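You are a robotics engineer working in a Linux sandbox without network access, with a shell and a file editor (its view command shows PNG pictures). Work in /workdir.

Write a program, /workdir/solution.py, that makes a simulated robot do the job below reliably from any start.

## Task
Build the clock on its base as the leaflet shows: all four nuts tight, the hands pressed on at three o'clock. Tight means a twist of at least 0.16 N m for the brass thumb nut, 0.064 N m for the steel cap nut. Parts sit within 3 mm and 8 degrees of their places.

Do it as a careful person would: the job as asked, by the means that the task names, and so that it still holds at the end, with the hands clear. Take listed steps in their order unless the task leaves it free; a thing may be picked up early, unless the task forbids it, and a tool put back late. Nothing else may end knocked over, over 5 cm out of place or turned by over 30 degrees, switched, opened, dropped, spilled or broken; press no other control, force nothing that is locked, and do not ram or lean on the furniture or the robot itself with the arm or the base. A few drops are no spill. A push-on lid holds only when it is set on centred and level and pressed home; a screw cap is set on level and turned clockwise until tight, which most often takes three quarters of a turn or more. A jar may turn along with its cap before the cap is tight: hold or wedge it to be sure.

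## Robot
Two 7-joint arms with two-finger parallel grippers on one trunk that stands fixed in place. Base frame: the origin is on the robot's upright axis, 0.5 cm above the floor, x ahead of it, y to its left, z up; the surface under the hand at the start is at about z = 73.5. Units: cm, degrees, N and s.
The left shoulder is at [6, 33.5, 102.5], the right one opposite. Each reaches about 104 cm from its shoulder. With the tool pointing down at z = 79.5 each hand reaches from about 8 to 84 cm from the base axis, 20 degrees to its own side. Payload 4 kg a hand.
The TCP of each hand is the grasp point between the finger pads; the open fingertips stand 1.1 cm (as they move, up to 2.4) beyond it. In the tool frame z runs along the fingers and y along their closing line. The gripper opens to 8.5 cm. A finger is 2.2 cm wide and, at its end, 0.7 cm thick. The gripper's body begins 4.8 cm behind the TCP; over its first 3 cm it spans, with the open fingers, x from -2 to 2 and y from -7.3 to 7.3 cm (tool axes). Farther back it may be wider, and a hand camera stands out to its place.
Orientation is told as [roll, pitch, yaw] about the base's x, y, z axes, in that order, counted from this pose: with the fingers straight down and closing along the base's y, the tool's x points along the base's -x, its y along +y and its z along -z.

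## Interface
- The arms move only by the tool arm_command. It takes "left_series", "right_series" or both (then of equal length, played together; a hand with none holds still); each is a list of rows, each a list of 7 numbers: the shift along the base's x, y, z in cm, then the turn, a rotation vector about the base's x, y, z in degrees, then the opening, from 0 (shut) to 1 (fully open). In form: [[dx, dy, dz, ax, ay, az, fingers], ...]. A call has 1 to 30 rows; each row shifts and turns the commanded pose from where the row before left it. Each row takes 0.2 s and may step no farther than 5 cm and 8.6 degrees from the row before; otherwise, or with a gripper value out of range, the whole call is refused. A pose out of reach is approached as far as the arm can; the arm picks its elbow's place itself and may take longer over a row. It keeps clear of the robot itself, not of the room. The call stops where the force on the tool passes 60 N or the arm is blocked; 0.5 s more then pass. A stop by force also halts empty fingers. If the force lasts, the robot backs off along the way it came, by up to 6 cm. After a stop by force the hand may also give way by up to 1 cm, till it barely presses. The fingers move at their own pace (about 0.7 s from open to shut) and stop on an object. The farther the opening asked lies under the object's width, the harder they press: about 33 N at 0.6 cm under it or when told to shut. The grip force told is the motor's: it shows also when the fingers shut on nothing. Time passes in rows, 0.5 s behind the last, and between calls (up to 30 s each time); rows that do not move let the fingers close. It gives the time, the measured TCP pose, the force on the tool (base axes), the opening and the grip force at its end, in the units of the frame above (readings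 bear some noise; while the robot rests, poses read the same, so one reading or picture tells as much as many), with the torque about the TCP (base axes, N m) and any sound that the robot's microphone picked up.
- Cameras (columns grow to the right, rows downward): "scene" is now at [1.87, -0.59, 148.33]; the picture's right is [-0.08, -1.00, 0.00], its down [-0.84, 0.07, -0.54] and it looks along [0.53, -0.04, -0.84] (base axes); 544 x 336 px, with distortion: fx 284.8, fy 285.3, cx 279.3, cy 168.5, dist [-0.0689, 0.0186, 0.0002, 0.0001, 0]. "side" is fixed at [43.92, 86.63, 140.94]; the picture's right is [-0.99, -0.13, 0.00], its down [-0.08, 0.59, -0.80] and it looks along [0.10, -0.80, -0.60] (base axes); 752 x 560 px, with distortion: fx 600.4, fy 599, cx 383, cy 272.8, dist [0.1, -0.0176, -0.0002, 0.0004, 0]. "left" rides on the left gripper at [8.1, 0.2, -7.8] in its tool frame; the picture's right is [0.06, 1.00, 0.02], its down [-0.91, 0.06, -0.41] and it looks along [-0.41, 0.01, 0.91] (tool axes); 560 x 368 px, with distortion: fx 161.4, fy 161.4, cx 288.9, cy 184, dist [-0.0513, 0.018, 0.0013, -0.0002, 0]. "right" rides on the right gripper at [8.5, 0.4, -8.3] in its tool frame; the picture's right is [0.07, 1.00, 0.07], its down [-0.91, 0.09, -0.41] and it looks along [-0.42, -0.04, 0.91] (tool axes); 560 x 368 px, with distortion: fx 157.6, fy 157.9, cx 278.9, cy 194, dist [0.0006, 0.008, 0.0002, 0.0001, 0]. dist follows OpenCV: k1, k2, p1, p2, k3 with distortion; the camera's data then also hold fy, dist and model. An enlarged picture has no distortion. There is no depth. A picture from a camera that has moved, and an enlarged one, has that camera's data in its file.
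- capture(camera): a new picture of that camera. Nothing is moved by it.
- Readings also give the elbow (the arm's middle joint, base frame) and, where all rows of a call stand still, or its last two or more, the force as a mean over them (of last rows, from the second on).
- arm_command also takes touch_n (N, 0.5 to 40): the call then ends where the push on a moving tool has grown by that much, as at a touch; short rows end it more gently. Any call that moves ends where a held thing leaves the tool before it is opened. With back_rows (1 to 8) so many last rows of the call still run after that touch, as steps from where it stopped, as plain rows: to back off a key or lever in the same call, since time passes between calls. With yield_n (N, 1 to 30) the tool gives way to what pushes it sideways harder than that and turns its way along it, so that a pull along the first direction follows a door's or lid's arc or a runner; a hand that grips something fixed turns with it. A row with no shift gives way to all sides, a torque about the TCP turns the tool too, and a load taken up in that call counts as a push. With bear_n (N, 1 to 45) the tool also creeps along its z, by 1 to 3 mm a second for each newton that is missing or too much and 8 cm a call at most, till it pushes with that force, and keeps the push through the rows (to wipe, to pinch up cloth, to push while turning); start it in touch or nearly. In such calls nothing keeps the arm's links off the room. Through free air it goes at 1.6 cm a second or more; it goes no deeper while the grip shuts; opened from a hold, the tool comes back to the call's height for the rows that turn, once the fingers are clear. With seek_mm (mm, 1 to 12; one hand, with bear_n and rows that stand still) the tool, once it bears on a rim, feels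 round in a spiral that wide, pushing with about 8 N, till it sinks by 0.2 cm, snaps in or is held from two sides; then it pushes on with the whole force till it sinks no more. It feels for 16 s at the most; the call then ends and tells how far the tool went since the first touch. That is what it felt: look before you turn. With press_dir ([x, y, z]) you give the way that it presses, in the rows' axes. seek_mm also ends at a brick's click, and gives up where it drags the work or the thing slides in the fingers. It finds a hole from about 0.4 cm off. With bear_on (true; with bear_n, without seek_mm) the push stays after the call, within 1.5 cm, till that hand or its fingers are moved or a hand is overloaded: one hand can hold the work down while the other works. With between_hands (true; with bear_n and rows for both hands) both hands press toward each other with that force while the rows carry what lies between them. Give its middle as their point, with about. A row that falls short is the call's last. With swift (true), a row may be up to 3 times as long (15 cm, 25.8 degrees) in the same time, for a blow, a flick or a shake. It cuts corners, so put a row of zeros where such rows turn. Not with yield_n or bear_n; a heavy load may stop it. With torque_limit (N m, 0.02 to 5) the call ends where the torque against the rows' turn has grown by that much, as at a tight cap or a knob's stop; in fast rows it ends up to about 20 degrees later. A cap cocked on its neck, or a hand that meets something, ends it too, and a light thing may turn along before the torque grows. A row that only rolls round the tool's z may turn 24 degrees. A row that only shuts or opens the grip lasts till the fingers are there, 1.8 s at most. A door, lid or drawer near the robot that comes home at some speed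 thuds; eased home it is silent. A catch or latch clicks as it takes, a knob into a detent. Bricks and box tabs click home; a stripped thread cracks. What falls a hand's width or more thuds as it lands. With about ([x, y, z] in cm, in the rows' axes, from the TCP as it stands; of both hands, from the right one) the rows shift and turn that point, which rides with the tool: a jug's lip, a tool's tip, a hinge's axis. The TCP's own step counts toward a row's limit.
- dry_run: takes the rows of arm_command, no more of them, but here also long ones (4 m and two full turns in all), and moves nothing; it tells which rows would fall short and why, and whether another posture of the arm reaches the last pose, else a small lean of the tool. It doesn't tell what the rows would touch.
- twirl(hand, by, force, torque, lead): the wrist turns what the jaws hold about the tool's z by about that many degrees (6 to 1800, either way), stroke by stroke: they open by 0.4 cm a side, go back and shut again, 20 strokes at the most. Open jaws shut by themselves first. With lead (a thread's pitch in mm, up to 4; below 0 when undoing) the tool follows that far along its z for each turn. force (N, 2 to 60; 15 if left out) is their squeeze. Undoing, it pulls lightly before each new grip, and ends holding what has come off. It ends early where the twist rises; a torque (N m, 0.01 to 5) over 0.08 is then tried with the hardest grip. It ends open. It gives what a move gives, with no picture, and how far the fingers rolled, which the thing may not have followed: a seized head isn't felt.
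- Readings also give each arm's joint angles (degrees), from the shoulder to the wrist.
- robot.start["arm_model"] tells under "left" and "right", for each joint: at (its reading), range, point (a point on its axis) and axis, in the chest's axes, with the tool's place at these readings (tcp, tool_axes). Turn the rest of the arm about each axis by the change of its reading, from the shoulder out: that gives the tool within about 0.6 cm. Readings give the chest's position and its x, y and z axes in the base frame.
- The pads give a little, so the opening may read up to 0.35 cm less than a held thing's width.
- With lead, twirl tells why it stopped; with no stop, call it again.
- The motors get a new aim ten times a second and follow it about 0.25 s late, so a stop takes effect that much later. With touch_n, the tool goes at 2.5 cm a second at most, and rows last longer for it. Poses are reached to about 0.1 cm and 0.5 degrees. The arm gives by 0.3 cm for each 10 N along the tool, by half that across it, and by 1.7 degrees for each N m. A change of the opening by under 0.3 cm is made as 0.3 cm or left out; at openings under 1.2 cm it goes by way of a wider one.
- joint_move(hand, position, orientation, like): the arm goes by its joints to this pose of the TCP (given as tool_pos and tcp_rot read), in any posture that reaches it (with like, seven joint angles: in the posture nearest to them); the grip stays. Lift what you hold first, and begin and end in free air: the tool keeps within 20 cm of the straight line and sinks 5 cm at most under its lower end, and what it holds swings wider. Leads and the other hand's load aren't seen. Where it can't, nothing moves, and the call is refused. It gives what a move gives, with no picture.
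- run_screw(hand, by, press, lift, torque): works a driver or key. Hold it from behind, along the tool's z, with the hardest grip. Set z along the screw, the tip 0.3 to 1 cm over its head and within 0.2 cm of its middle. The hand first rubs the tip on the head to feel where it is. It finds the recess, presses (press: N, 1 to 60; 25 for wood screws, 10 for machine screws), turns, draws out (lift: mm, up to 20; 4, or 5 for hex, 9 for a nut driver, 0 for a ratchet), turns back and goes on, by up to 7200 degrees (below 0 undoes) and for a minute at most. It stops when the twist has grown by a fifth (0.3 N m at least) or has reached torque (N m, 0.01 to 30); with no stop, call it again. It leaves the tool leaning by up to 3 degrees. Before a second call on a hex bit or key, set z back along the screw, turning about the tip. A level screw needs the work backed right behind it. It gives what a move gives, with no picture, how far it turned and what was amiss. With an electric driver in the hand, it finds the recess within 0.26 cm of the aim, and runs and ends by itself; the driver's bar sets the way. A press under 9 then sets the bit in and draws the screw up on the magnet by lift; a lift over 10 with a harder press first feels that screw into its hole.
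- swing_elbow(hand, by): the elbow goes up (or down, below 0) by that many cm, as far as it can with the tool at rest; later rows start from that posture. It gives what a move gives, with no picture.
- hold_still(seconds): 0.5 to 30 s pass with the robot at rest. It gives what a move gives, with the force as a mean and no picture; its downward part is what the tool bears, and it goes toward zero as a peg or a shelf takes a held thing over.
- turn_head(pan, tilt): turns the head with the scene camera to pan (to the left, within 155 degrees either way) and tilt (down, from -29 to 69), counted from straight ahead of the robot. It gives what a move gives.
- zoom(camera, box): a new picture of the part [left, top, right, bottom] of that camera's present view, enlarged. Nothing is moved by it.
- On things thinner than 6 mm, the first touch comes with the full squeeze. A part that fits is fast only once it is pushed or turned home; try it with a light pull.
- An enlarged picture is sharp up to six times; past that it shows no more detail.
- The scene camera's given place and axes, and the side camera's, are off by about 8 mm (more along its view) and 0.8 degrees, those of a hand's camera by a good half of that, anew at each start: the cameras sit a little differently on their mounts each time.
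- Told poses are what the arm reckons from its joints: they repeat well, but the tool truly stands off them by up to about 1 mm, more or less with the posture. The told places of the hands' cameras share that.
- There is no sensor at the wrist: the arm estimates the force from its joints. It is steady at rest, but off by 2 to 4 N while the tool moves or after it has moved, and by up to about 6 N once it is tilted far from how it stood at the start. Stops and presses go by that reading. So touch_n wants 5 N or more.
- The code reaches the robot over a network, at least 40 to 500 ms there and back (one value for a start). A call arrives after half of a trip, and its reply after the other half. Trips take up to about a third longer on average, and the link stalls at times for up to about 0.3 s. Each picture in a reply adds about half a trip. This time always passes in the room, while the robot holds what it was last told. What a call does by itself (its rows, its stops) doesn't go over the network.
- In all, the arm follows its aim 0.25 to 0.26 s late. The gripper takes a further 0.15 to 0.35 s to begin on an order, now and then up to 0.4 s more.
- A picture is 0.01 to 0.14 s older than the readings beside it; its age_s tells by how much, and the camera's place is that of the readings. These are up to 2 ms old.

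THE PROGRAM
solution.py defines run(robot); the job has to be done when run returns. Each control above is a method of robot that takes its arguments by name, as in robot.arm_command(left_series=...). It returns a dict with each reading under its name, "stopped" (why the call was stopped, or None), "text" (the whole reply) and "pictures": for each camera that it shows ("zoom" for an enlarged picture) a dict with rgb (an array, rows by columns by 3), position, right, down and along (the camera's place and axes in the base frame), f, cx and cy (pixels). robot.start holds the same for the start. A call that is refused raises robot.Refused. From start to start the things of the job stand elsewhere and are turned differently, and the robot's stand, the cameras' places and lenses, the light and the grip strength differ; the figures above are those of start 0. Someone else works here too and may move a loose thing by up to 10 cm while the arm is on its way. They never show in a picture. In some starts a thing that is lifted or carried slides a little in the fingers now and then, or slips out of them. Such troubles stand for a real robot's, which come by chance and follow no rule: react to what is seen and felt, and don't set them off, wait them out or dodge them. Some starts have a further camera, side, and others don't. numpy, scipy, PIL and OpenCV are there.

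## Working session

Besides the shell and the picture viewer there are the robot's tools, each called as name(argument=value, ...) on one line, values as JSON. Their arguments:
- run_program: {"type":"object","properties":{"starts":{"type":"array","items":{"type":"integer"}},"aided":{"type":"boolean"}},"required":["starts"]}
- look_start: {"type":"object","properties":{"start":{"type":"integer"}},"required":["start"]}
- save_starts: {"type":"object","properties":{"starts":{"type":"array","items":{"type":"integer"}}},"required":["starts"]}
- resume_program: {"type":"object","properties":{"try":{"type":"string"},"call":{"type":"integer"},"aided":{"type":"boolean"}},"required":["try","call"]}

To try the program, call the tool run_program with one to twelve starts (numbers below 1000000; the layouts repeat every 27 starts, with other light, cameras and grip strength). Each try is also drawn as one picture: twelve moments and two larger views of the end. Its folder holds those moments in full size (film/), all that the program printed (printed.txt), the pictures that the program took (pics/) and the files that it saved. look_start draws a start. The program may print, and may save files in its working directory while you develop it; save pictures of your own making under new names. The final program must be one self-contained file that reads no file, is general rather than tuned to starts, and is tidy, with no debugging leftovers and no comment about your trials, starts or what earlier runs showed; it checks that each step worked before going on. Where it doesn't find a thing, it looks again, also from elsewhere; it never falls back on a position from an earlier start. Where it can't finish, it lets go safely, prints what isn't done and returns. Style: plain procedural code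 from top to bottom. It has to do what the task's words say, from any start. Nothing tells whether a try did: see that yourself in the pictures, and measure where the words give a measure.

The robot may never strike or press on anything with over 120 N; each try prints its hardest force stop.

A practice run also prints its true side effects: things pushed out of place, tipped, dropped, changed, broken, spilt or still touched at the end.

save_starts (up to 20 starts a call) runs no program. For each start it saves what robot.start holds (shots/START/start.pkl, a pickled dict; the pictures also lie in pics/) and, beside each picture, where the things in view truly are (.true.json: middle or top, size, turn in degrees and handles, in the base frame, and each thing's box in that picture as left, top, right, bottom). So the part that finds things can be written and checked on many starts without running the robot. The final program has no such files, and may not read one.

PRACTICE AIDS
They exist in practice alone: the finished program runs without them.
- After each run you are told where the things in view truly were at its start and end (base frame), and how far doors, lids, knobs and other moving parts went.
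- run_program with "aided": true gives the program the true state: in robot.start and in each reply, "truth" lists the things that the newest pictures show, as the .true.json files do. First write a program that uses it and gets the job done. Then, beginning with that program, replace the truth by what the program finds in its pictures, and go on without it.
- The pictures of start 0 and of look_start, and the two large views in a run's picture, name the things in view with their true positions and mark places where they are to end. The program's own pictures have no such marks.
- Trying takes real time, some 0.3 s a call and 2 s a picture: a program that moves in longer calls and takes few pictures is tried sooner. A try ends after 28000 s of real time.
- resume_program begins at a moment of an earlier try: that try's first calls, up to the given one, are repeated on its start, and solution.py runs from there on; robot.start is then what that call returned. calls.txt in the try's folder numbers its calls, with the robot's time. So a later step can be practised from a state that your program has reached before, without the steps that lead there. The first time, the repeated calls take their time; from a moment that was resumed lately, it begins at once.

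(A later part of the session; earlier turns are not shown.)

View /tmp/a.png

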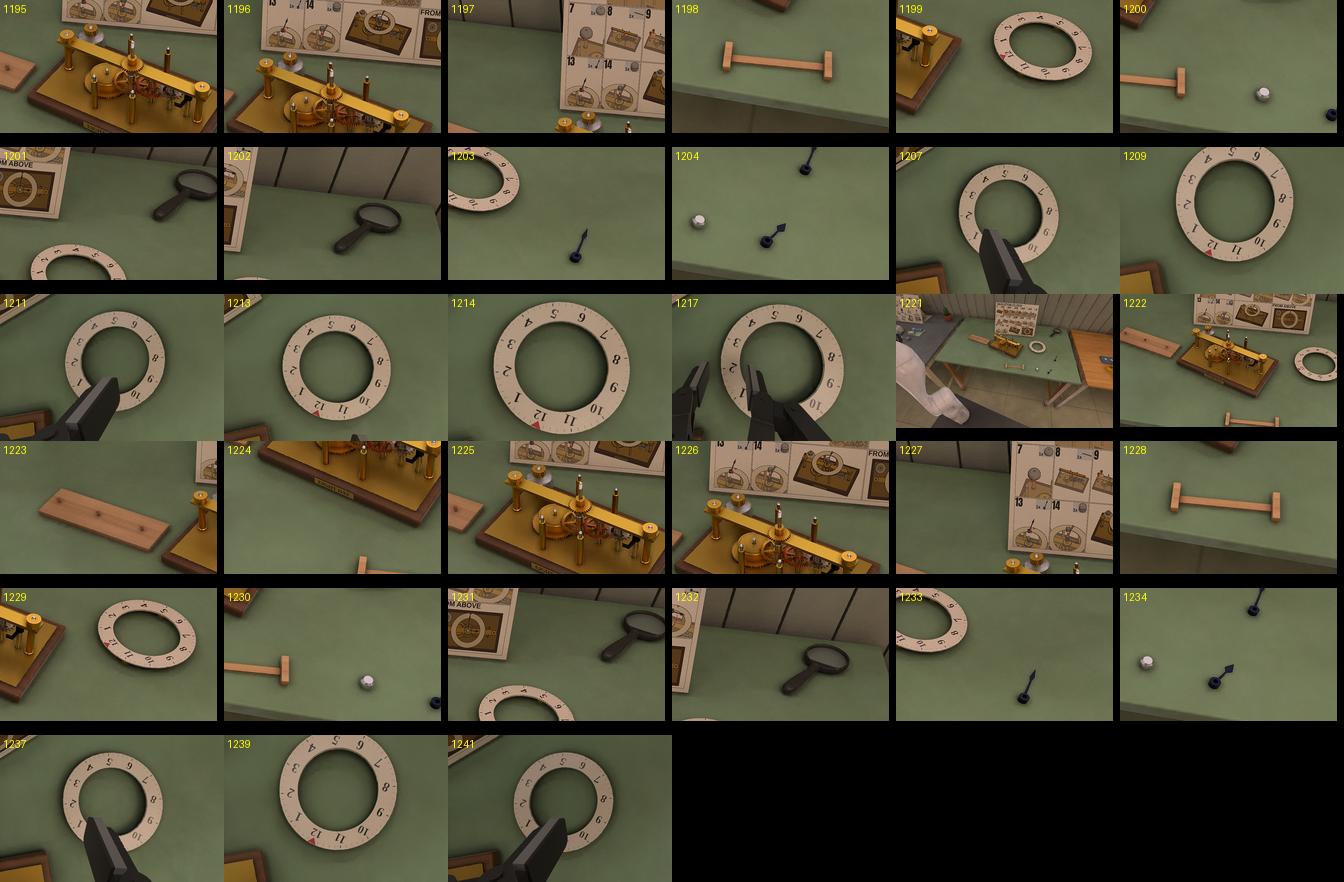

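```bash
cd /workdir; wc -l src/*.py; cat src/40_survey.py
```

```text
    25 src/00_head.py
    78 src/05_geometry.py
   197 src/07_kit.py
   124 src/10_motion.py
   143 src/15_room.py
   329 src/20_vision.py
   146 src/30_base.py
   252 src/40_survey.py
   163 src/45_planning.py
   327 src/50_handling.py
    91 src/60_nuts.py
    52 src/70_anchor.py
   123 src/90_run.py
  2050 total
# ---------------------------------------------------------------- the table

def shrunk(mask, by):
    return cv2.erode(np.uint8(mask), np.ones((2 * by + 1,) * 2)) > 0


def grown(mask, by):
    return ~shrunk(~mask, by)


def blank_table(base):
    """A grid of half centimetres round the base, with masks for what is known of its points."""
    local = grid(0, 45, 85, 0.5)
    nothing = np.zeros(local.shape[:2], bool)
    return SimpleNamespace(points=placed((base[0], about_z(bearing(base[0]))), local), bare=nothing, seen=nothing,
                           typical=(abs(local[..., 0]) < 15) & (abs(abs(local[..., 1]) - 31) < 14),
                           wanted=norm(local / [34, 60, 1], 4, -1) < 1)


def chart(table, view):
    """Marks the bare table top that a view shows, and the table's outline; gives the points that are new in it."""
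    pixels = project(view, table.points)
    shown = (sample(view.clear, pixels) > 0.99) & (sight(view, pixels)[..., 2] < -0.45)
    new, typical = shown & ~table.seen, shown & table.typical
    if typical.any():
        colour = sample(cv2.GaussianBlur(np.log(view.rgb.astype(np.float32) + 6), (0, 0), 0.8), pixels)
        tone = colour @ np.array([[0.15, 1, 0], [0, -1, 0.6], [0, 0, -0.6]], np.float32)
        plain = shown & (norm(tone - np.median(tone[typical], 0), axis=-1) < 0.1)
        plain &= cv2.morphologyEx(colour, cv2.MORPH_GRADIENT, np.ones((2, 2))).max(-1) < 0.09
        _, labels = cv2.connectedComponents(np.uint8(grown(shrunk(plain, 1), 1)))
        large = np.flatnonzero(np.bincount(labels[typical])[1:] > 0.1 * typical.sum()) + 1
        table.bare = table.typical = table.bare | new & np.isin(labels, large)
    if not table.bare.any():
        raise GiveUp('the table top is not to be made out')
    hull = cv2.convexHull(cv2.findNonZero(np.uint8(table.bare)))
    table.within = cv2.fillConvexPoly(np.zeros(new.shape, np.uint8), hull, 1) > 0
    table.seen = table.seen | shrunk(shown, 6)
    return new


def blind_spot(table):
    """The middle of the largest patch on or by the table that no view has shown or been aimed at, if there is one."""
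    depth = cv2.distanceTransform(np.uint8(table.wanted & grown(table.within, 20) & ~table.seen), cv2.DIST_L2, 3)
    place = table.points[np.unravel_index(depth.argmax(), depth.shape)]
    table.wanted &= norm(table.points - place, axis=-1) > 8
    return place if depth.max() > 6 else None


def covered(view, things, points, rim):
    """Which points show within `rim` pixels of one of the things, each given by points on it."""
    mask = np.zeros(view.size[::-1], np.float32)
    for thing in things:
        hull = cv2.convexHull(project(view, thing).round().astype(np.int32))
        cv2.polylines(cv2.fillConvexPoly(mask, hull, 1), [hull], True, 1, 2 * rim + 1)
    return sample(mask, project(view, points)) > 0.5


def by_marks(view, pose, span):
    """The dial's pose, turned by up to `span` degrees to fit its hour ticks and the red mark on its y axis."""
    turns = np.arange(-span, span, 0.15)
    ticks = np.array([about_z(90 + 30 * hour) @ [r, 0, 1.5] for hour in range(12) for r in (7.38, 7.48, 7.58)])
    pixels = project(view, placed(pose, [ticks @ about_z(turn).T for turn in turns]))
    colour = sample(cv2.GaussianBlur(np.log(view.rgb.astype(np.float32) + 6), (0, 0), 1.0), pixels)
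    seen = sample(cv2.erode(view.clear, np.ones((9, 9))), pixels) > 0.99
    dark = np.clip(np.median(colour[seen, 1]) - colour[..., 1], -0.2, 0.8) * seen
    red = (colour[..., 0] - colour[..., 1]) * seen
    score = dark[:, 3:].sum(1) / (seen[:, 3:].sum(1) + 1) + np.minimum(red[:, :3], 0.5).mean(1)
    return pose[0], pose[1] @ about_z(turns[score.argmax()])


def spot(view, kind, pose, reach):
    """Finds a part within `reach` of a pose, however it is turned if it stands upright; gives (score, pose)."""
    form = form_of(kind, pose)
    poses = [shifted(stance, pose[0]) for stance in form.stances] if lean_of(pose[1]) < 1 else [pose]
    score, pose = best_of(search(view, form, start, reach) for start in poses)
    _, pose = refine([view], form, pose, [0.1, 0.1, 1e-3, 1e-4, 1e-4, 0.04])
    return score, by_marks(view, pose, 180) if kind == 'dial' else pose


def apart(kind, pose, things):
    return all(cdist(bulk(kind, pose)[:, :2], placed(other, SHAPES[name].patches[0][1])[:, :2]).min() > 0.4
               for name, other in things)


def fixtures(job):
    return [points for points in (bulk('base', job.base), job.leaflet) if len(points)]


def weighed(job, view, kind, hints):
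    """Hints of a lost part count for less where a known thing shows, and far from where it was lost."""
    clock = np.vstack([bulk('base', job.base)] + [pin_tip(job.base, name) for name in PINS])
    known = [clock, *fixtures(job), *(bulk(part.kind, part.pose) for part in job.loose)]
    places = np.array([middle_of(kind, pose) for _, pose in hints] + [job.lost_at])
    weights = 0.6 + 0.4 * np.exp(-(norm((places - job.lost_at)[:, :2], axis=1) / 20) ** 2)
    weights *= np.where(covered(view, known, places, 1), 0.5, 1)
    return [(score * weight, pose) for (score, pose), weight in zip(hints, weights) if score > 0.2]


def candidates(job, table, view, share, kinds, missing):
    """For each kind, the (score, pose) of what looks like it in a view's share of the table."""
    camera, known, results = job.at_work or 'scene', fixtures(job), {kind: [] for kind in (*kinds, missing)}
    coarse = table.points[::16, ::16][(table.within & grown(share, 8))[::16, ::16]]
    for kind in {'bridge', 'dial'} & set(results):
        results[kind] = scan(view, SHAPES[kind], coarse + 1.2 * UP * (kind == 'bridge'), 5.5)
        if kind != missing:
            best = ranked((hint for hint in results[kind] if not covered(view, known, [hint[1][0]], 0)), 0.25)[:1]
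            results[kind] = [spot(look_at(job, camera, bulk(kind, pose), 2), kind, pose, 1.5) for _, pose in best]
    known += [bulk('bridge', pose) for score, pose in results.get('bridge', []) if score > 0.5]
    busy = share & grown(shrunk(table.within, 2) & ~table.bare & grown(table.seen, 5), 3)
    cells = table.points[::6, ::6][busy[::6, ::6] & ~covered(view, known, table.points[::6, ::6] + UP, 0)]
    small = [kind for kind in SMALL_PARTS if kind in results]
    for close, group in close_ups(job, camera, cells, 4, 20) if small else ():
        for kind in small:
            results[kind] += scan(close, FALLEN[kind] if kind == missing else SHAPES[kind], cells[group], 2.1)
    return results


def find_leaflet(job, table, view):
    score, pose = best_of(scan(view, SHAPES['leaflet'], table.points[::16, ::16][table.within[::16, ::16]], 5))
    note('table', score, pose and pose[0])
    if score > (0.3 if len(job.leaflet) else 0.15):
        job.leaflet = placed(pose, np.vstack([leaflet_border(inset) for inset in np.arange(0, 14, 2)])[:, :3])


def look_over(job, kinds, pan, missing):
    """Charts the table by the scene camera, and its blind spots by the hands'; gives each (view, share, candidates)."""
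    park(job)
    view = look_round(job, pan)
    if missing:
        follow_base(job)
    table = blank_table(job.base)
    share = chart(table, view)
    find_leaflet(job, table, view)
    sights = [(view, share, candidates(job, table, view, share, kinds, missing))]
    while job.hands and len(sights) < 6 and (place := blind_spot(table)) is not None:
        view = view_from_above(job, place, place[None], 99)
        share = chart(table, view)
        note('blind', place, job.at_work, share.sum(), keep=(table.points[::2, ::2], table.bare[::2, ::2]))
        sights.append((view, share, candidates(job, table, view, share, kinds, missing)))
    return table, sights


def survey(job, kinds, pan=0, missing=None):
    """Maps the table: the leaflet, the upright parts of these kinds, clutter and bare ground.

    Gives (score, pose) for whatever else looks like the missing kind, however it lies."""
    (table, sights), found = look_over(job, kinds, pan, missing), []
    for kind in ('bridge', 'dial', *SMALL_PARTS):
        hints = [(*hint, view) for view, _, results in sights for hint in results.get(kind, [])]
        for _, pose, view in ranked(hints, 0.28):
            wanted = sum(name == kind for name, _ in found) < kinds.count(kind)
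            if wanted and apart(kind, pose, found) and not covered(view, fixtures(job), [pose[0] + UP], 0):
                found.append((kind, pose))
                note('survey', kind, round(_, 2), pose[0], off_truth(job, kind, pose))
    job.loose = [SimpleNamespace(kind=kind, pose=pose, examined=False) for kind, pose in found]
    known = fixtures(job) + [bulk(*thing) for thing in found]
    explained = np.any([share & covered(view, known, table.points, 3) for view, share, _ in sights], 0)
    job.clutter = table.points[table.within & ~table.bare & ~explained] + UP
    job.bare = table.points[::6, ::6][cv2.distanceTransform(np.uint8(table.bare), cv2.DIST_L2, 3)[::6, ::6] > 7]
    return [hint for view, _, results in sights for hint in weighed(job, view, missing, results[missing])]


def view_from_above(job, place, points, rim):
    """A view of the points from over a place, by the hand that gets there best."""
    stations = {hand: lookout(job, hand, place, 0, 15) for hand in job.hands}
    hand = min(job.hands, key=lambda side: stations[side][0] + (side != job.at_work))
    job.opening[hand] = WIDEST
    travel(job, hand, stations[hand][1])
    return look_at(job, hand, points, rim)


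def views_round(job, points, rim):
    """Views of the points from three sides, by the hand that gets there best."""
    stations = {hand: [lookout(job, hand, points.mean(0), 0, 15, offset) for offset in ((2, 13), (-14, 0), (2, -13))]
                for hand in job.hands}
    hand = min(job.hands, key=lambda side: sum(min(cost, 40) for cost, _ in stations[side]) + (side != job.at_work))
    job.opening[hand], views = WIDEST, []
    for _, pose in stations[hand]:
        travel(job, hand, pose)
        views.append(look_at(job, hand, points, rim))
    return views


def on_clock(job, point):
    return (abs(placed(inverse(job.base), point)[:2]) < [19, 13]).all()


def examine(job, kind, pose):
    """Has a close look near a pose for a loose part, however it lies; gives (score, pose).

    Another part that the map has in its place, and that fits the views worse, is taken off the map."""
    form, middle = FALLEN[kind], middle_of(kind, pose)
    views = views_round(job, np.vstack([bulk(kind, pose), bulk(kind, pose) + 4 * on_clock(job, middle) * UP]), 3.5)

    def poses(stances, heights):
        return [shifted(stance, np.append((middle - middle_of(kind, stance))[:2], job.base[0][2] + height))
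                for stance in stances for height in heights]

    score, pose = recognise(views, form, poses(form.stances, [0.4]), 3)
    if score < 0.5 and on_clock(job, middle):
        propped = poses(form.stances + form.propped, (0.4, 2.5, 5, 7.5))
        score, pose = best_of([(score, pose), recognise(views, form, propped, 3)])
    for pair in combinations(views, 2) if score < 0.33 else ():
        pair_score, seen = recognise(pair, form, poses(form.stances, [0.4]) + [pose], 3)
        score, pose = best_of([(score, pose), (pair_score - 0.12, seen)])
    pose = steadied(kind, pose, LEVEL, 3)
    pose = by_marks(views[0], pose, 180) if kind == 'dial' else pose
    gap = bulk(kind, pose)[:, 2].min() - job.base[0][2]
    fitted = any(norm(middle_of(name, chain(job.base, seat)) - middle_of(kind, pose)) < 1.3
                 for name, seat in job.fitted if name in TWIST or name in HANDS and kind in HANDS)
    job.loose = [part for part in job.loose if part.kind == kind or norm(part.pose[0] - pose[0]) > 1
                 or score < max(0.33, recognise(views, FALLEN[part.kind], [part.pose], 3)[0] + 0.05)]
    note('examine', kind, score, 'lean', lean_of(pose[1]), 'gap', gap, pose[0], off_truth(job, kind, pose), keep=(kind, pose, dict(job.mounts)))
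    return score * (gap > -0.7 and not fitted), shifted(pose, -UP * min(gap, 0))


def enter(job, kind, pose):
    """Adds an examined part to the map."""
    job.loose.append(SimpleNamespace(kind=kind, pose=pose, examined=True))
    job.clutter = job.clutter[~covered(lens(job, 'scene'), [bulk(kind, pose)], job.clutter - UP, 3)]


def sweep(job, kind):
    """Looks by the hands' cameras on and beside the base, where the scene camera's view is poor."""
    results = []
    for place in placed(job.base, [(x, y, 1) for x, y in ((-10, 7), (10, 7), (10, -7), (-10, -7))]):
        cells = placed((place, job.base[1]), grid(0, 9, 6, 3).reshape(-1, 3))
        view = view_from_above(job, place, cells, 4)
        results += weighed(job, view, kind, scan(view, FALLEN[kind], cells, 2.1))
    return results


def search_for(job, kind):
    """Maps the table anew, and examines what may be parts of this kind until they are found."""
    kinds = [step.kind for step in STEPS[len(job.fitted):]]
    for pan in 2 * (0, None, 30, -30):
        hints = sweep(job, kind) if pan is None else survey(job, [name for name in kinds if name != kind], pan, kind)
        tried, seen = [] if pan == 0 else tried, []
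        for _, pose in ranked(hints):
            if sum(score > 0.5 for score, _ in seen) == kinds.count(kind) or len(seen) == kinds.count(kind) + 4:
                break
            if all(norm(middle_of(kind, pose) - place) > 2.5 for place in tried):
                tried.append(middle_of(kind, pose))
                seen.append(examine(job, kind, pose))
        for _, pose in ranked(seen, 0.33)[:kinds.count(kind)]:
            if all(norm(pose[0] - part.pose[0]) > 1 for part in job.loose):
                enter(job, kind, pose)
        if any(part.kind == kind for part in job.loose):
            return
    raise GiveUp(f'the {kind} is not to be found')
```

```bash
cd /workdir; cat src/50_handling.py
```

```text
# ---------------------------------------------------------------- taking a part

LOOSE_DOUBT = [0.2, 0.2, 0.3, 0.03, 0.03, 0.05]


def vantages(job, hand, pose, points, load=NO_LOAD):
    """Tool poses high up and some way off this one, for other lines of sight on the points; the best first."""
    heading = tool_angles(hand, *pose)[0]
    others = [aloft(job, shifted(pose, 9 * about_z(heading + a)[:, 0]), load) for a in (180, 135, 225, 90, 270, 0)]

    def cost(other):
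        view = lens(job, hand, other)
        return (max(0.5, strain(hand, *other)) + crowding(room(job.leaflet, other, WIDEST))
                + 3 * screened(job, view, points.mean(0)) - 3 * in_frame(view, points).mean())

    return sorted(others, key=cost)


def fit(views, kind, starts, doubt):
    """The best fit of a part to the views from several starting poses."""
    form = form_of(kind, starts[0])
    score, pose = best_of(refine(views, form, start, doubt, (6, 4, 3, 2, 1.5, 1.2)) for start in starts)
    steady = steadied(kind, pose, starts[0][1], min(2.5, 4 / GRIPS[kind][0]))
    if steady is not pose:
        score, pose = refine(views, form, steady, [*doubt[:3], 1e-4, 1e-4, doubt[5]])
    return score, by_marks(views[-1], pose, 12) if kind == 'dial' else pose


def outdone(job, views, kind, score, pose):
    """Whether a part that looks much like this one, or the same wheel turned over, fits better in its place."""
    elsewhere = [kind] + [name for name, _ in job.fitted if not on_clock(job, pose[0])]
    rivals = [(other, backed_off(pose, GRIPS[other][0] - GRIPS[kind][0]))
              for group in (HANDS, TRAIN) if kind in group for other in group if other not in elsewhere]
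    rivals += [(kind, chain(pose, (UP * (GRIPS[kind][0] - 0.1), TOOL_DOWN)))] * (kind in TRAIN)
    return any(score < fit(views, other, [backed_off(start, by) for by in (-0.4, 0, 0.4)], LOOSE_DOUBT)[0]
               for other, start in rivals)


def backed_off(pose, by):
    return shifted(pose, -pose[1][:, 2] * by)


def inspect(job, way):
    """Finds the part's exact pose from high up and from just above it; false if it is not where it was."""
    hand, part, kind = way.hand, way.part, way.part.kind
    planned = chain(way.take, inverse(way.hold))
    job.opening[hand] = WIDEST
    travel(job, hand, vantages(job, hand, way.take, bulk(kind, planned))[0])
    score, pose = spot(look_at(job, hand, bulk(kind, planned), 3), kind, planned, 2.5)
    note('spot', kind, score, off_truth(job, kind, pose))
    if score < 0.2 or lean_of(planned[1]) > 15 and norm(pose[0] - planned[0]) > 1:
        if not part.examined:
            return False
        pose = planned
    high = look_at(job, hand, bulk(kind, pose), 0.8)
    hover = backed_off(shifted(way.take, pose[0] - planned[0]), GRIPS[kind][2] + 2.5)
    job.opening[hand] = way.opening
    travel(job, hand, hover)
    if lower(job, hand, hover[0][2]) > 0.5:
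        return False
    low = look_at(job, hand, bulk(kind, shifted(pose, 0.5 * UP)), 1.0)
    top = placed(pose, form_of(kind, pose).edges[:, :3].mean(0))
    rises = np.arange(-0.2, 0.3, 0.1) if part.examined else job.base[0][2] - pose[0][2] + np.arange(-0.2, 1.7, 0.2)
    starts = [shifted(pose, at_height(high, project(high, top), top[2] + rise) - top) for rise in rises]
    score, pose = fit([high, low], kind, starts, LOOSE_DOUBT)
    if outdone(job, [high, low], kind, score, pose):
        note('OUTDONE')
        return False
    part.pose = nearest_like(kind, pose, planned[1])
    note('inspect', kind, score, off_truth(job, kind, pose), 'lean', lean_of(pose[1]), keep=(kind, pose, job.mounts[hand]))
    still_there = agreement(low, form_of(kind, pose), pose) > 0.22
    confirms = part.examined and norm(pose[0] - planned[0]) < 0.4
    return still_there and score > (0.28 if confirms else 0.4) and part.pose[1][:, 0] @ planned[1][:, 0] > 0.97


def holding(job, way):
    return job.opening[way.hand] == 0 and abs(job.reading[way.hand + '_opening'] + 0.05 - way.width) < 0.35


def in_hand(job, way):
    """Looks at the part between the fingers and corrects its pose in the tool's frame; tells whether it is there."""
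    kind, now = way.part.kind, tool(job, way.hand)
    if not holding(job, way):
        return False
    pose = chain(now, way.held)
    view = look_at(job, way.hand, bulk(kind, pose), 0.8)
    ahead, turn = np.cross(UP, now[1][:, 1]), 1e-3 if kind == 'anchor' else 0.02
    slides = np.arange(-0.6, 0.7, 0.15)
    score, seen = fit([view], kind, [shifted(pose, ahead * by) for by in slides], [0.1, 0.1, 1e-3, 0.02, 0.02, turn])
    if norm(seen[0] - pose[0]) > 0.13 or score < 0.45:
        _, sunk = fit([view], kind, [shifted(pose, UP * (by - 0.3)) for by in slides],
                      [0.02, 0.02, 0.3, 0.02, 0.02, turn])
        score, seen = fit([view], kind, [seen, sunk], [0.3, 0.3, 0.3, 0.05, 0.05, turn])
    note('in hand', kind, score, (seen[0] - pose[0]) @ np.column_stack([ahead, now[1][:, 1], UP]), 'lean', lean_of(seen[1]), off_truth(job, kind, seen), job.reading[way.hand + '_opening'], keep=(kind, pose, job.mounts[way.hand], seen))
    if score > 0.3 and lean_of(pose[1]) < 15:
        way.held = chain(inverse(now), nearest_like(kind, seen, pose[1]))
    return score > 0.25


def take(job, way):
    """Grips the part and lifts it; tells whether it came along."""
    hand, at = way.hand, chain(way.part.pose, way.hold)
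    move(job, hand, backed_off(at, GRIPS[way.part.kind][2] + 0.8))
    blocked = shift_by(job, hand, at[0] - tool(job, hand)[0], pace=0.4, touch_n=11)
    miss = (at[0] - tool(job, hand)[0]) @ at[1]
    way.held = shifted(inverse(way.hold), miss * [1, 0, 1])
    if not blocked or norm(miss) < 0.2:
        grip(job, hand, 0)
    note('take', way.part.kind, miss, job.reading[hand + '_opening'], bool(blocked))
    if not holding(job, way):
        grip(job, hand, way.opening)
    shift_by(job, hand, 3 * UP, pace=0.75)
    return in_hand(job, way) if way.put else holding(job, way)


def let_go(job, hand, kind, width):
    grip(job, hand, width + 0.5)
    shift_by(job, hand, UP * (GRIPS[kind][2] + 2.5), pace=1.0)


def lower(job, hand, level, pace=0.5):
    """Lowers the tool to a level, or until what it holds rests on something; gives how far it is still above."""
    stalls = 0
    while stalls < 2:
        above = tool(job, hand)[0][2] - level
        if above < 0.05 or not shift_by(job, hand, -above * UP, pace=pace, touch_n=8):
            break
        stalls += (above - tool(job, hand)[0][2] + level < 0.1) * (1 + (job.reading[hand + '_force'][2] > 3))
    return tool(job, hand)[0][2] - level


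def set_down(job, way):
    """Leaves the held part on bare ground, or else where it was taken; gives its pose there."""
    hand, kind = way.hand, way.part.kind
    rest = way.rest or cheapest(ways_to_set_down(job, way.part, hand, way.hold, way.width))[1] or way.take
    travel(job, hand, rest, load_of(kind, way.hold))
    lower(job, hand, rest[0][2] + 1)
    lower(job, hand, rest[0][2] - 0.05, 0.3)
    pose = chain(tool(job, hand), way.held)
    note('set down', tool_angles(hand, *rest), tool(job, hand)[0] - rest[0], 'lean', lean_of(pose[1]), job.reading[hand + '_opening'])
    let_go(job, hand, kind, way.width + 0.5)
    return pose


def draw_out(job, part):
    """Slides the bridge lengthwise out of a gap that is too narrow for the fingers, by pressing on its leading end."""
    around, ways = obstacles(job, part), []
    for pose in like_poses('bridge', part.pose):
        ahead = placed(inverse(pose), np.vstack([around, job.clutter])) - [21, 0, 1.5]
        in_way = (abs(ahead) < [9, 1.3, 1.4]).all(1).sum()
        for hand, heading, tilt in product(job.hands, range(0, 360, 90), (0, 20, 35)):
            axes = pose[1] @ tool_axes(heading, tilt)
            track = [(placed(pose, [x, 0, 0.5]) - axes @ [-min(1.1, tilt), 0, fingertip(0)], axes)
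                     for x in range(9, 26, 2)]
            cost = max(reach_cost(job, hand, at, NO_LOAD) + crowding(room(around, at, 0)) for at in track)
            ways.append((cost + in_way + tilt / 20, hand, track))
    cost, hand, track = cheapest(ways)
    note('DRAW', cost, hand, tool_angles(hand, *track[0]), track[0][0], track[-1][0])
    if cost < np.inf:
        job.opening[hand] = 0.05
        travel(job, hand, track[0])
        lower(job, hand, track[0][0][2])
        send(job, hand, [STILL] * 4 + rows_through([track[0]] + path(hand, track[0], track[-1], 0.7)), bear_n=12,
             press_dir=[0, 0, -1])
        note('drawn', tool(job, hand)[0] - track[-1][0], job.reading[hand + '_force'])
        shift_by(job, hand, 4 * UP)


# ---------------------------------------------------------------- setting a part on its pin

def seat_of(step):
    return np.array([*PINS[step.pin][:2], step.home]), about_z(step.direction)


def locate_base(job, hand, goal, kind=None, held=None):
    """Finds the base anew from the pins near a tool pose, seen from two places or more."""
    load = load_of(kind, inverse(held)) if held else NO_LOAD
    fitted = [name for name, _ in job.fitted]
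    names = ['centre', 'three', 'nine', 'bell'] + ['barrel', 'third', 'escape', 'anchor'] * ('bridge' not in fitted)
    names += ['one', 'five', 'seven', 'eleven'] * ('dial' not in fitted)
    if kind not in ('bridge', 'dial'):
        names = sorted(names, key=lambda name: norm((pin_tip(job.base, name) - goal[0])[:2]))[:6]
    tips = np.array([pin_tip(job.base, name) for name in names])
    first, *others = vantages(job, hand, goal, tips, load)
    sightings = []
    for station in (first, aloft(job, goal, load), *(other for other in others if strain(hand, *other) < np.inf)):
        travel(job, hand, station, load)
        if held and not holding(job, job.way):
            break
        wide = lens(job, hand)
        free = cdist(project(wide, tips), project(wide, placed(tool(job, hand), load))).min(1) > 12
        sightings += sight_pins(job, hand, job.base, [name for name, seen in zip(names, free) if seen], 0.6)
        if station is not first and len(sightings) >= 4:
            _, base, misses = adjust(sightings, job.mounts[hand], job.base, MOUNT_DOUBT / 1000, [0.5, 0.5, 0.1, 3])
            note('locate', len(sightings), np.percentile(misses, [50, 75, 100]), base[0] - job.base[0], off_truth(job, 'base', base))
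            if (misses < 0.1).sum() >= max(4, 0.6 * len(misses)):
                job.base = base
                return True
    return False


def settle(job, hand, held, target, lever=0.0, slack=0.0):
    """Brings the held part right over a pose. The arm leaves out tiny steps, so each rides on a hop."""
    for attempt in range(10):
        now = chain(tool(job, hand), held)
        shift = (target[0] - now[0]) * [1, 1, 0]
        turn = np.clip(wrap(bearing(target[1][:, 0]) - bearing(now[1][:, 0])), -8, 8) * (lever > 0)
        miss = norm(shift) + abs(np.radians(turn)) * lever / 2
        if miss < 0.025 + 0.005 * attempt + slack:
            break
        gain = 0.5 if attempt and miss < 0.15 else min(1, 2 / miss)
        goal = chain((now[0] + gain * shift + 0.3 * UP, about_z(gain * turn) @ now[1]), inverse(held))
        if send(job, hand, np.round(rows_through([tool(job, hand), goal, shifted(goal, -0.3 * UP)]) + [STILL], 4)):
            break
    note('settle', attempt, miss, turn)


def thread_on(job, way, tip):
    """Brings the held part to the pose in which it meets the tip of its pin, and onto the pin.

    The cap nut sinks only a little before it meets its thread, and feeling round for more would drag the base."""
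    hand, kind = way.hand, way.part.kind
    for attempt in range(4):
        lower(job, hand, chain(tip, inverse(way.held))[0][2] + 0.3)
        if not in_hand(job, way):
            return False
        settle(job, hand, way.held, tip, {'bridge': 11.8, 'dial': 6.6}.get(kind, 0))
        level = chain(tip, inverse(way.held))[0][2]
        felt = ''
        if lower(job, hand, level - 0.55, 0.15) > 0.25 and attempt:
            felt = send(job, hand, [STILL] * 3, bear_n=8, seek_mm=3.5, press_dir=[0, 0, -1]) or ''
        depth = level - tool(job, hand)[0][2]
        note('gate', attempt, -depth, job.reading[hand + '_force'])
        if depth > (0.12 if 'two sides' in felt or attempt and kind == 'cap nut' else 0.3):
            return True
        if depth > -0.6:
            way.held = shifted(way.held, tool(job, hand)[1][2] * min(depth + 0.05, 0))
        shift_by(job, hand, 0.5 * UP)
    return False


def rock(job, way, deg):
    """Rocks the held part about its axis under a light push, so that its holes find their pins."""
    part = chain(tool(job, way.hand), way.held)
    poses = [chain(turned(part, deg * k / 2), inverse(way.held)) for k in (0, 1, 2, 1, 0, -1, -2, -1, 0)]
    send(job, way.hand, rows_through(poses), bear_n=6, press_dir=[0, 0, -1])


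def set_on(job, step, way):
    """Threads the held part on its pin and lowers it; false if it is lost on the way or has been lifted off again."""
    hand, kind = way.hand, step.kind
    if not locate_base(job, hand, way.put, kind, way.held) or not in_hand(job, way):
        return False
    seat = nearest_like(kind, chain(job.base, seat_of(step)), chain(way.put, way.held)[1])
    target = leaning(seat, way.hold, way.lean)
    above = aloft(job, chain(target, inverse(way.held)), load_of(kind, inverse(way.held)))
    move(job, hand, above)
    if thread_on(job, way, shifted(target, UP * (step.entry - step.home))):
        level = chain(target, inverse(way.held))[0][2] + (way.drop or (0.25 if kind in HANDS else -0.1))
        for deg in (1, 1, 1.6, 2.4):
            if lower(job, hand, level, 0.3) < 0.4 or kind not in ('bridge', 'dial'):
                break
            note('ROCK', tool(job, hand)[0][2] - level)
            rock(job, way, deg)
        note('lowered', tool(job, hand)[0][2] - level, way.drop, job.reading[hand + '_force'], job.reading[hand + '_opening'])
        return True
    for _ in range(3):
        if holding(job, way) and not shift_by(job, hand, UP * (above[0] - tool(job, hand)[0]), 0.5, touch_n=7):
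            return False
    return True


def seen_on_pin(views, step, seat):
    """The pose in which the views show the part on its pin, or None."""
    form = SHAPES[step.kind]
    poses = [shifted(turned(seat, turn), UP * rise) for rise in np.arange(0, step.entry - step.home + 0.1, 0.2)
             for turn in (range(-24, 25, 3) if step.kind in POINTERS else [0])]
    starts = ranked((np.mean([search(view, form, pose, 0.1)[0] for view in views]), pose) for pose in poses)
    score, pose = fit(views, step.kind, [pose for _, pose in starts[:12]], [0.05, 0.05, 0.2, 0.02, 0.02, 0.05])
    pose = nearest_like(step.kind, pose, seat[1])
    note('seated', step.kind, len(views), score, pose[0] - seat[0], bearing(pose[1][:, 0] @ seat[1]), 'true', off_truth(None, step.kind, seat))
    return pose if score > (0.44 if step.kind in TWIST else 0.36) and norm((pose[0] - seat[0])[:2]) < 0.5 else None


def check_seat(job, step, rise=0.0, askew=4.5):
    """Looks at the part on its pin; gives its pose, if seen, and whether it points right and is `rise` above home."""
    hand, over = job.at_work, tool(job, job.at_work)
    points = bulk(step.kind, shifted(chain(job.base, seat_of(step)), 0.3 * UP))
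    views = [look_at(job, hand, points, 1)]
    move(job, hand, aloft(job, over))
    job.opening[hand] = WIDEST
    travel(job, hand, vantages(job, hand, over, points)[0])
    views.append(look_at(job, hand, points, 1))
    for second_look in (False, True):
        if second_look:
            locate_base(job, hand, over)
            views += views_round(job, points, 1.5)
        seat = chain(job.base, seat_of(step))
        pose = seen_on_pin(views, step, seat)
        if pose and -0.45 < pose[0][2] - seat[0][2] < rise + 0.27 and abs(bearing(pose[1][:, 0] @ seat[1])) < askew:
            return pose, True
    return pose, False


def snapped(job):
    """Whether the part has been heard to snap on, and not to pop off since."""
    return job.heard.rfind('snap') > job.heard.rfind('pop')


def press_home(job, step, way):
    """Presses a clock hand down by its hub, with the fingertips astride the arbor, until it snaps on."""
    hand, axes = way.hand, way.put[1]
    hub = shifted(chain(job.base, seat_of(step)), UP * (GRIPS[step.kind][0] + 0.45))
    held = np.array([-min(1.1, tool_angles(hand, *way.put)[1] / 8), 0, fingertip(0.7)]), axes.T @ hub[1]
    job.opening[hand] = 2.0
    travel(job, hand, chain(hub, inverse(held)))
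    lower(job, hand, chain(hub, inverse(held))[0][2])
    settle(job, hand, held, hub)
    grip(job, hand, 0.7)
    for force in (12, 22, 32, 40):
        if not snapped(job) and job.reading[hand + '_opening'] < 1.1:
            shift_by(job, hand, -UP * (0.6 + 0.04 * force), pace=0.15, touch_n=force)
            note('press', force, chain(tool(job, hand), held)[0] - hub[0] + 0.45 * UP, job.heard, job.reading[hand + '_opening'], job.reading[hand + '_force'])
    shift_by(job, hand, 1.2 * UP)
    let_go(job, hand, step.kind, 1.5)
```

```bash
cd /workdir; cat src/90_run.py; cat dev/env.py
```

```text
# ---------------------------------------------------------------- the job

def choose(job, step):
    """The way to take a part for this step to its pin, or else to a better place."""
    for attempt in range(3):
        if attempt or all(part.kind != step.kind for part in job.loose):
            search_for(job, step.kind)
        ways = [plan(job, part, part.pose, step) for part in job.loose if part.kind == step.kind]
        best = min(ways, key=lambda way: way.cost)
        for limit in (6, np.inf):
            way = best if best.cost < limit else relay(job, best.part, step, limit - 1)
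            if way:
                return way
        if step.kind == 'bridge' and best.part.examined:
            draw_out(job, best.part)
    raise GiveUp(f'the {step.kind} cannot be gripped where it lies')


def bring(job, step):
    """One attempt to fetch a part and leave it on its pin; tells whether it sits there as it should."""
    job.way = way = choose(job, step)
    note('==', step.kind, step.pin, 'direct' if way.put else 'RELAY', way.hand, way.cost, tool_angles(way.hand, *way.take), tool_angles(way.hand, *(way.put or way.rest))[:2], way.width, way.opening)
    job.heard = ''
    arrived = inspect(job, way) and take(job, way) and way.put and set_on(job, step, way)
    job.loose, job.lost_at = [part for part in job.loose if part is not way.part], tool(job, way.hand)[0]
    pose, sits = None, False
    if not arrived and laden(job):
        score, pose = examine(job, step.kind, set_down(job, way))
        pose = pose if score > 0.33 else None
        if way.put:
            park(job)
            look_round(job, 0)
            follow_base(job)
    elif arrived or way.put and norm((job.lost_at - way.put[0])[:2]) < 3:
        let_go(job, way.hand, step.kind, way.width)
        pose, sits = check_seat(job, step, THREAD + 0.1 if step.kind in TWIST else 0.3 * (step.kind in HANDS))
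    if pose is None:
        note('LOST', step.kind)
        search_for(job, step.kind)
    elif not sits:
        enter(job, step.kind, pose)
    return sits


def laden(job):
    """Whether the working hand holds a part. Fingers that have lost it and shut on something else let go."""
    hand = job.at_work
    if not hand or job.opening[hand] > 0 or grip(job, hand, 0) < 0.1:
        return False
    if not holding(job, job.way) and room(obstacles(job, job.way.part), tool(job, hand), 0) < 0.2:
        grip(job, hand, job.way.opening)
    return job.opening[hand] == 0


def press_on(job, step):
    for _ in range(3):
        if not snapped(job):
            press_home(job, step, job.way)
    signs = snapped(job), check_seat(job, step, askew=8)[1]
    if not any(signs):
        raise GiveUp(f'the {step.kind} is not pressed home')
    if not all(signs):
        job.faults.append(f'the {step.kind} may be loose or askew')


def prepare(robot):
    job = SimpleNamespace(robot=robot, reading=robot.start, opening=dict.fromkeys(SIDE, WIDEST), at_work=None,
                          mounts={camera: np.zeros(6) for camera in (*SIDE, 'scene')}, ways_round=(0, 180),
                          leaflet=np.zeros((0, 3)), hands=[], fitted=[], loose=[], faults=[], way=None, heard='')
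    job.base = about_z(robot.start['head pan, tilt'][0]) @ [60, 0, 73.5], LEVEL
    job.reds = dict.fromkeys(job.mounts, 1.0)
    job.lenses = {hand: camera_of(make_view(robot.start['pictures'][hand], np.zeros(6))) for hand in SIDE}
    job.brackets = {hand: chain(inverse(tool(job, hand)), job.lenses[hand].told) for hand in SIDE}
    return job


def get_bearings(job):
    for hand in SIDE:
        straighten(job, hand)
    job.base = find_base(job)
    job.lost_at = job.base[0]
    survey(job, [])
    job.hands = [hand for hand in sorted(SIDE, key=lambda side: SIDE[side] * job.base[0][1]) if calibrate(job, hand)]
    if not job.hands:
        raise GiveUp("the hands' cameras do not show the pins of the base")
    park(job)
    align_scene_camera(job)
    survey(job, [step.kind for step in STEPS])


def assemble(job):
    for step in STEPS[len(job.fitted):]:
        note('state', len(job.fitted), keep=snapshot(job))
        if not any(bring(job, step) for _ in range(14)):
            raise GiveUp(f'the {step.kind} could not be set on its pin')
        if step.kind in TWIST:
            tighten(job, step)
        if step.kind in HANDS:
            press_on(job, step)
        job.fitted.append((step.kind, seat_of(step)))
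        if step.kind in (*TWIST, *HANDS) and not keep_anchor_straight(job) and step is STEPS[-1]:
            job.faults.append('the anchor is askew')
    if not shows_three(job):
        job.faults.append("the hands do not show three o'clock")


def retire(job):
    """Leaves the hands empty and clear of the work."""
    if laden(job):
        set_down(job, job.way)
    park(job)


def run(robot):
    job = prepare(robot)
    try:
        get_bearings(job)
        assemble(job)
    except (GiveUp, robot.Refused) as reason:
        job.faults += [str(reason), 'still to be fitted: ' + ', '.join(step.kind for step in STEPS[len(job.fitted):])]
    with suppress(robot.Refused):
        retire(job)
    print('The clock is not finished: ' + '; '.join(job.faults) + '.' if job.faults else 'The clock is built.')
import sys,glob,time; sys.path.insert(0,'/workdir/dev')
from lg import *
for _f in sorted(glob.glob('/workdir/src/*.py')): exec(compile(open(_f).read(),_f,'exec'),globals())
np.set_printoptions(precision=3,suppress=True,linewidth=200)
Z6=np.zeros(6)
KIND={'spring barrel':'barrel','centre wheel':'centre wheel','copper third wheel':'third wheel','steel escape wheel':'escape wheel','black anchor':'anchor','clock bell':'bell','small hour wheel':'hour wheel','brass thumb nut':'thumb nut','short hour hand':'hour hand','long minute hand':'minute hand','steel cap nut':'cap nut','brass bridge':'bridge','dial ring':'dial','clock base':'base'}
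def tpose(t):
    k=KIND[t['name']]; yaw=t['yaw']+{'anchor':180,'minute hand':90}.get(k,0); off={'anchor':.43,'hour hand':2.13,'minute hand':3.2}.get(k,0)
    return np.r_[t['centre'][:2],t['foot_top_z'][0]]-about_z(yaw)[:,0]*off,about_z(yaw)
def crop(v,Es,P,half,size=200):
    c=project(v,P); sc=size/2/(half*pixels_per_cm(v,P)); M=np.array([[sc,0,size/2-sc*c[0]],[0,sc,size/2-sc*c[1]]])
    im=cv2.warpAffine((v.rgb*(.6+.4*v.clear[...,None])+(1-v.clear[...,None])*[0,0,60]).astype(np.uint8),M,(size,size),flags=cv2.INTER_CUBIC)
    for E in Es:
        for u in project(v,E[:,:3])*sc+M[:,2]:
            x,y=int(round(u[0])),int(round(u[1]))
            if 0<=x<size and 0<=y<size: im[y,x]=(255,0,255)
    return im
def draw(v,Es):
    im=(v.rgb*(.6+.4*v.clear[...,None])+(1-v.clear[...,None])*[0,0,60]).astype(np.uint8)
    for E in Es:
        for u in project(v,E[:,:3]):
            x,y=int(round(u[0])),int(round(u[1]))
            if 0<=x<im.shape[1] and 0<=y<im.shape[0]: im[y:y+2,x:x+1]=(255,0,255)
    return im
def reading_at(L,i):
    while not(isinstance(L[i][2],dict) and 'left_tool_pos' in L[i][2]): i-=1
    return L[i][2]
def view_at(L,i,mount=Z6):
    cam=L[i][1]['camera']; r=reading_at(L,i)
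    return make_view(pic(L[i]),mount,[placed(tool(SimpleNamespace(reading=r),cam),c*[1,sd,1]) for c in gripper_solids(r[cam+'_opening'])[:4] for sd in (-1,1)] if cam in SIDE else ())

def note(*a): print(*a)
def off_truth(*a): return ''
def kept(run): return pickle.load(open(folder(run)+'/kept.pkl','rb'))
def inspections(runs,kinds=None):
    for run in runs:
        L=calls(run)
        for n,tag,k in kept(run):
            if tag=='inspect' and (kinds is None or k[0] in kinds):
                idx=[i for i in range(n+1) if L[i][0] in('zoom','capture')][-2:]
                T=[tpose(t) for i in idx for t in L[i][2].get('truth',[]) if KIND.get(t['name'])==k[0]]
                yield SimpleNamespace(run=run,n=n,kind=k[0],pose=k[1],views=[view_at(L,i,k[2]) for i in idx],true=min(T,key=lambda t:norm(t[0]-k[1][0])) if T else None)

import json
def tidy_views(run,numbers,job,cam):
    d=folder(run); C=[l.split() for l in open(d+'/calls.txt') if l[0].isdigit()]
    files=sorted(glob.glob(d+'/pics/*.png'),key=lambda f:int(os.path.basename(f).split('_')[0]))
    M=dict(zip([int(c[0]) for c in C if c[3] in('zoom','capture')][::-1],files[::-1]))
    return [make_view({**json.load(open(M[n][:-3]+'json')),'rgb':np.array(Image.open(M[n]).convert('RGB'))},job.mounts[cam],(),job.reds[cam]) for n in numbers]
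```

```bash
cd /workdir; cat dev/up.py; sed -n '815,910p' runs/046_start404/calls.txt | cut -c1-110; cat dev/mk.sh
```

```text
# up.py RUN_START a-b[,..] [cols] [scale]: pictures of a tidy (unlogged) try by call number
import sys; sys.path.insert(0,'/workdir/dev')
from lg import *
d=folder(sys.argv[1]); C=[l.split() for l in open(d+'/calls.txt') if l[0].isdigit()]
files=sorted(glob.glob(d+'/pics/*.png'),key=lambda f:int(os.path.basename(f).split('_')[0]))
need=[int(c[0]) for c in C if c[3] in('zoom','capture')]
M=dict(zip(need[::-1],files[::-1])); idx=[]
for a in sys.argv[2].split(','):
    lo,_,hi=a.partition('-'); idx+=[i for i in range(int(lo),int(hi or lo)+1) if i in M]
sheet([np.array(Image.open(M[i]).convert('RGB')) for i in idx],'/tmp/a.png',int(sys.argv[3]),float(sys.argv[4]),idx); print(len(idx))
815 1334.2 s zoom
816 1334.5 s zoom
817 1334.7 s zoom
818 1334.8 s zoom
819 1335.0 s zoom
820 1337.3 s arm_command
821 1337.4 s zoom
822 1337.7 s zoom
823 1337.8 s zoom
824 1338.0 s zoom
825 1338.1 s zoom
826 1338.5 s zoom
827 1339.6 s arm_command
828 1340.9 s arm_command
829 1341.0 s zoom
830 1343.1 s arm_command
831 1346.7 s arm_command
832 1348.3 s arm_command
833 1349.9 s arm_command
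834 1350.0 s zoom
835 1351.7 s arm_command
836 1354.1 s arm_command
837 1354.2 s zoom
838 1357.8 s arm_command
839 1357.9 s zoom
840 1358.2 s zoom
841 1361.5 s arm_command
842 1366.7 s arm_command
843 1366.8 s zoom
844 1373.6 s arm_command
845 1376.1 s arm_command
846 1377.1 s arm_command
847 1380.5 s joint_move
848 1381.5 s turn_head
849 1381.7 s capture
850 1381.8 s zoom
851 1386.3 s zoom
852 1388.3 s zoom
853 1390.7 s zoom
854 1393.2 s zoom
855 1393.6 s zoom
856 1393.9 s zoom
857 1395.4 s zoom
858 1399.9 s zoom
859 1400.4 s zoom
860 1402.7 s zoom
861 1404.5 s zoom
862 1405.4 s zoom
863 1414.3 s arm_command
864 1416.4 s arm_command
865 1416.5 s zoom
866 1418.8 s arm_command
867 1418.8 s zoom
868 1421.2 s arm_command
869 1421.3 s zoom
870 1424.4 s arm_command
871 1424.5 s zoom
872 1424.8 s zoom
873 1427.2 s arm_command
874 1432.3 s arm_command
875 1432.4 s zoom
876 1439.2 s arm_command
877 1441.3 s arm_command
878 1442.4 s turn_head
879 1442.5 s capture
880 1442.6 s zoom
881 1447.2 s zoom
882 1449.2 s zoom
883 1451.5 s zoom
884 1454.0 s zoom
885 1454.3 s zoom
886 1455.8 s zoom
887 1456.6 s zoom
888 1461.9 s zoom
889 1465.0 s zoom
890 1465.8 s zoom
891 1474.7 s arm_command
892 1476.8 s arm_command
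893 1476.9 s zoom
894 1479.2 s arm_command
895 1479.2 s zoom
896 1481.5 s arm_command
897 1481.6 s zoom
898 1485.6 s arm_command
899 1485.7 s zoom
900 1486.0 s zoom
901 1488.2 s arm_command
902 1493.4 s arm_command
903 1493.5 s zoom
904 1500.2 s arm_command
905 1503.0 s arm_command
906 1504.0 s turn_head
907 1504.1 s capture
908 1504.3 s zoom
909 1508.7 s zoom
910 1510.7 s zoom
#!/bin/bash
# mk.sh            -> dev solution;  mk.sh RUN STEP [extra.py] -> resume version (prints the call number)
cd /workdir
if [ -z "$1" ]; then cat src/*.py dev/wrap.py > solution.py; else
python3 - "$1" "$2" "$3" <<'P'
import sys; sys.path.insert(0,'/workdir/dev')
from lg import *
import zlib,base64
K=[k for k in pickle.load(open(folder(sys.argv[1])+'/kept.pkl','rb')) if k[1]=='state' and len(pickle.loads(k[2])['fitted'])==int(sys.argv[2].split(':')[0])]
n,_,blob=K[int((sys.argv[2]+':0').split(':')[1])]
s=''.join(open(f).read() for f in sorted(glob.glob('src/*.py')))+(open(sys.argv[3]).read() if sys.argv[3] else '')
s+=f'''
def run(robot):
    import pickle,zlib,base64
    job=SimpleNamespace(**pickle.loads(zlib.decompress(base64.b64decode({base64.b64encode(zlib.compress(blob))!r}))),robot=robot)
    job.hands=getattr(job,'hands',list(SIDE)); assemble(job); retire(job)
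'''+open('dev/wrap.py').read()
open('solution.py','w').write(s); print('resume',os.path.basename(folder(sys.argv[1])),'call',n)
P
fi
python3 -c "import solution"
```

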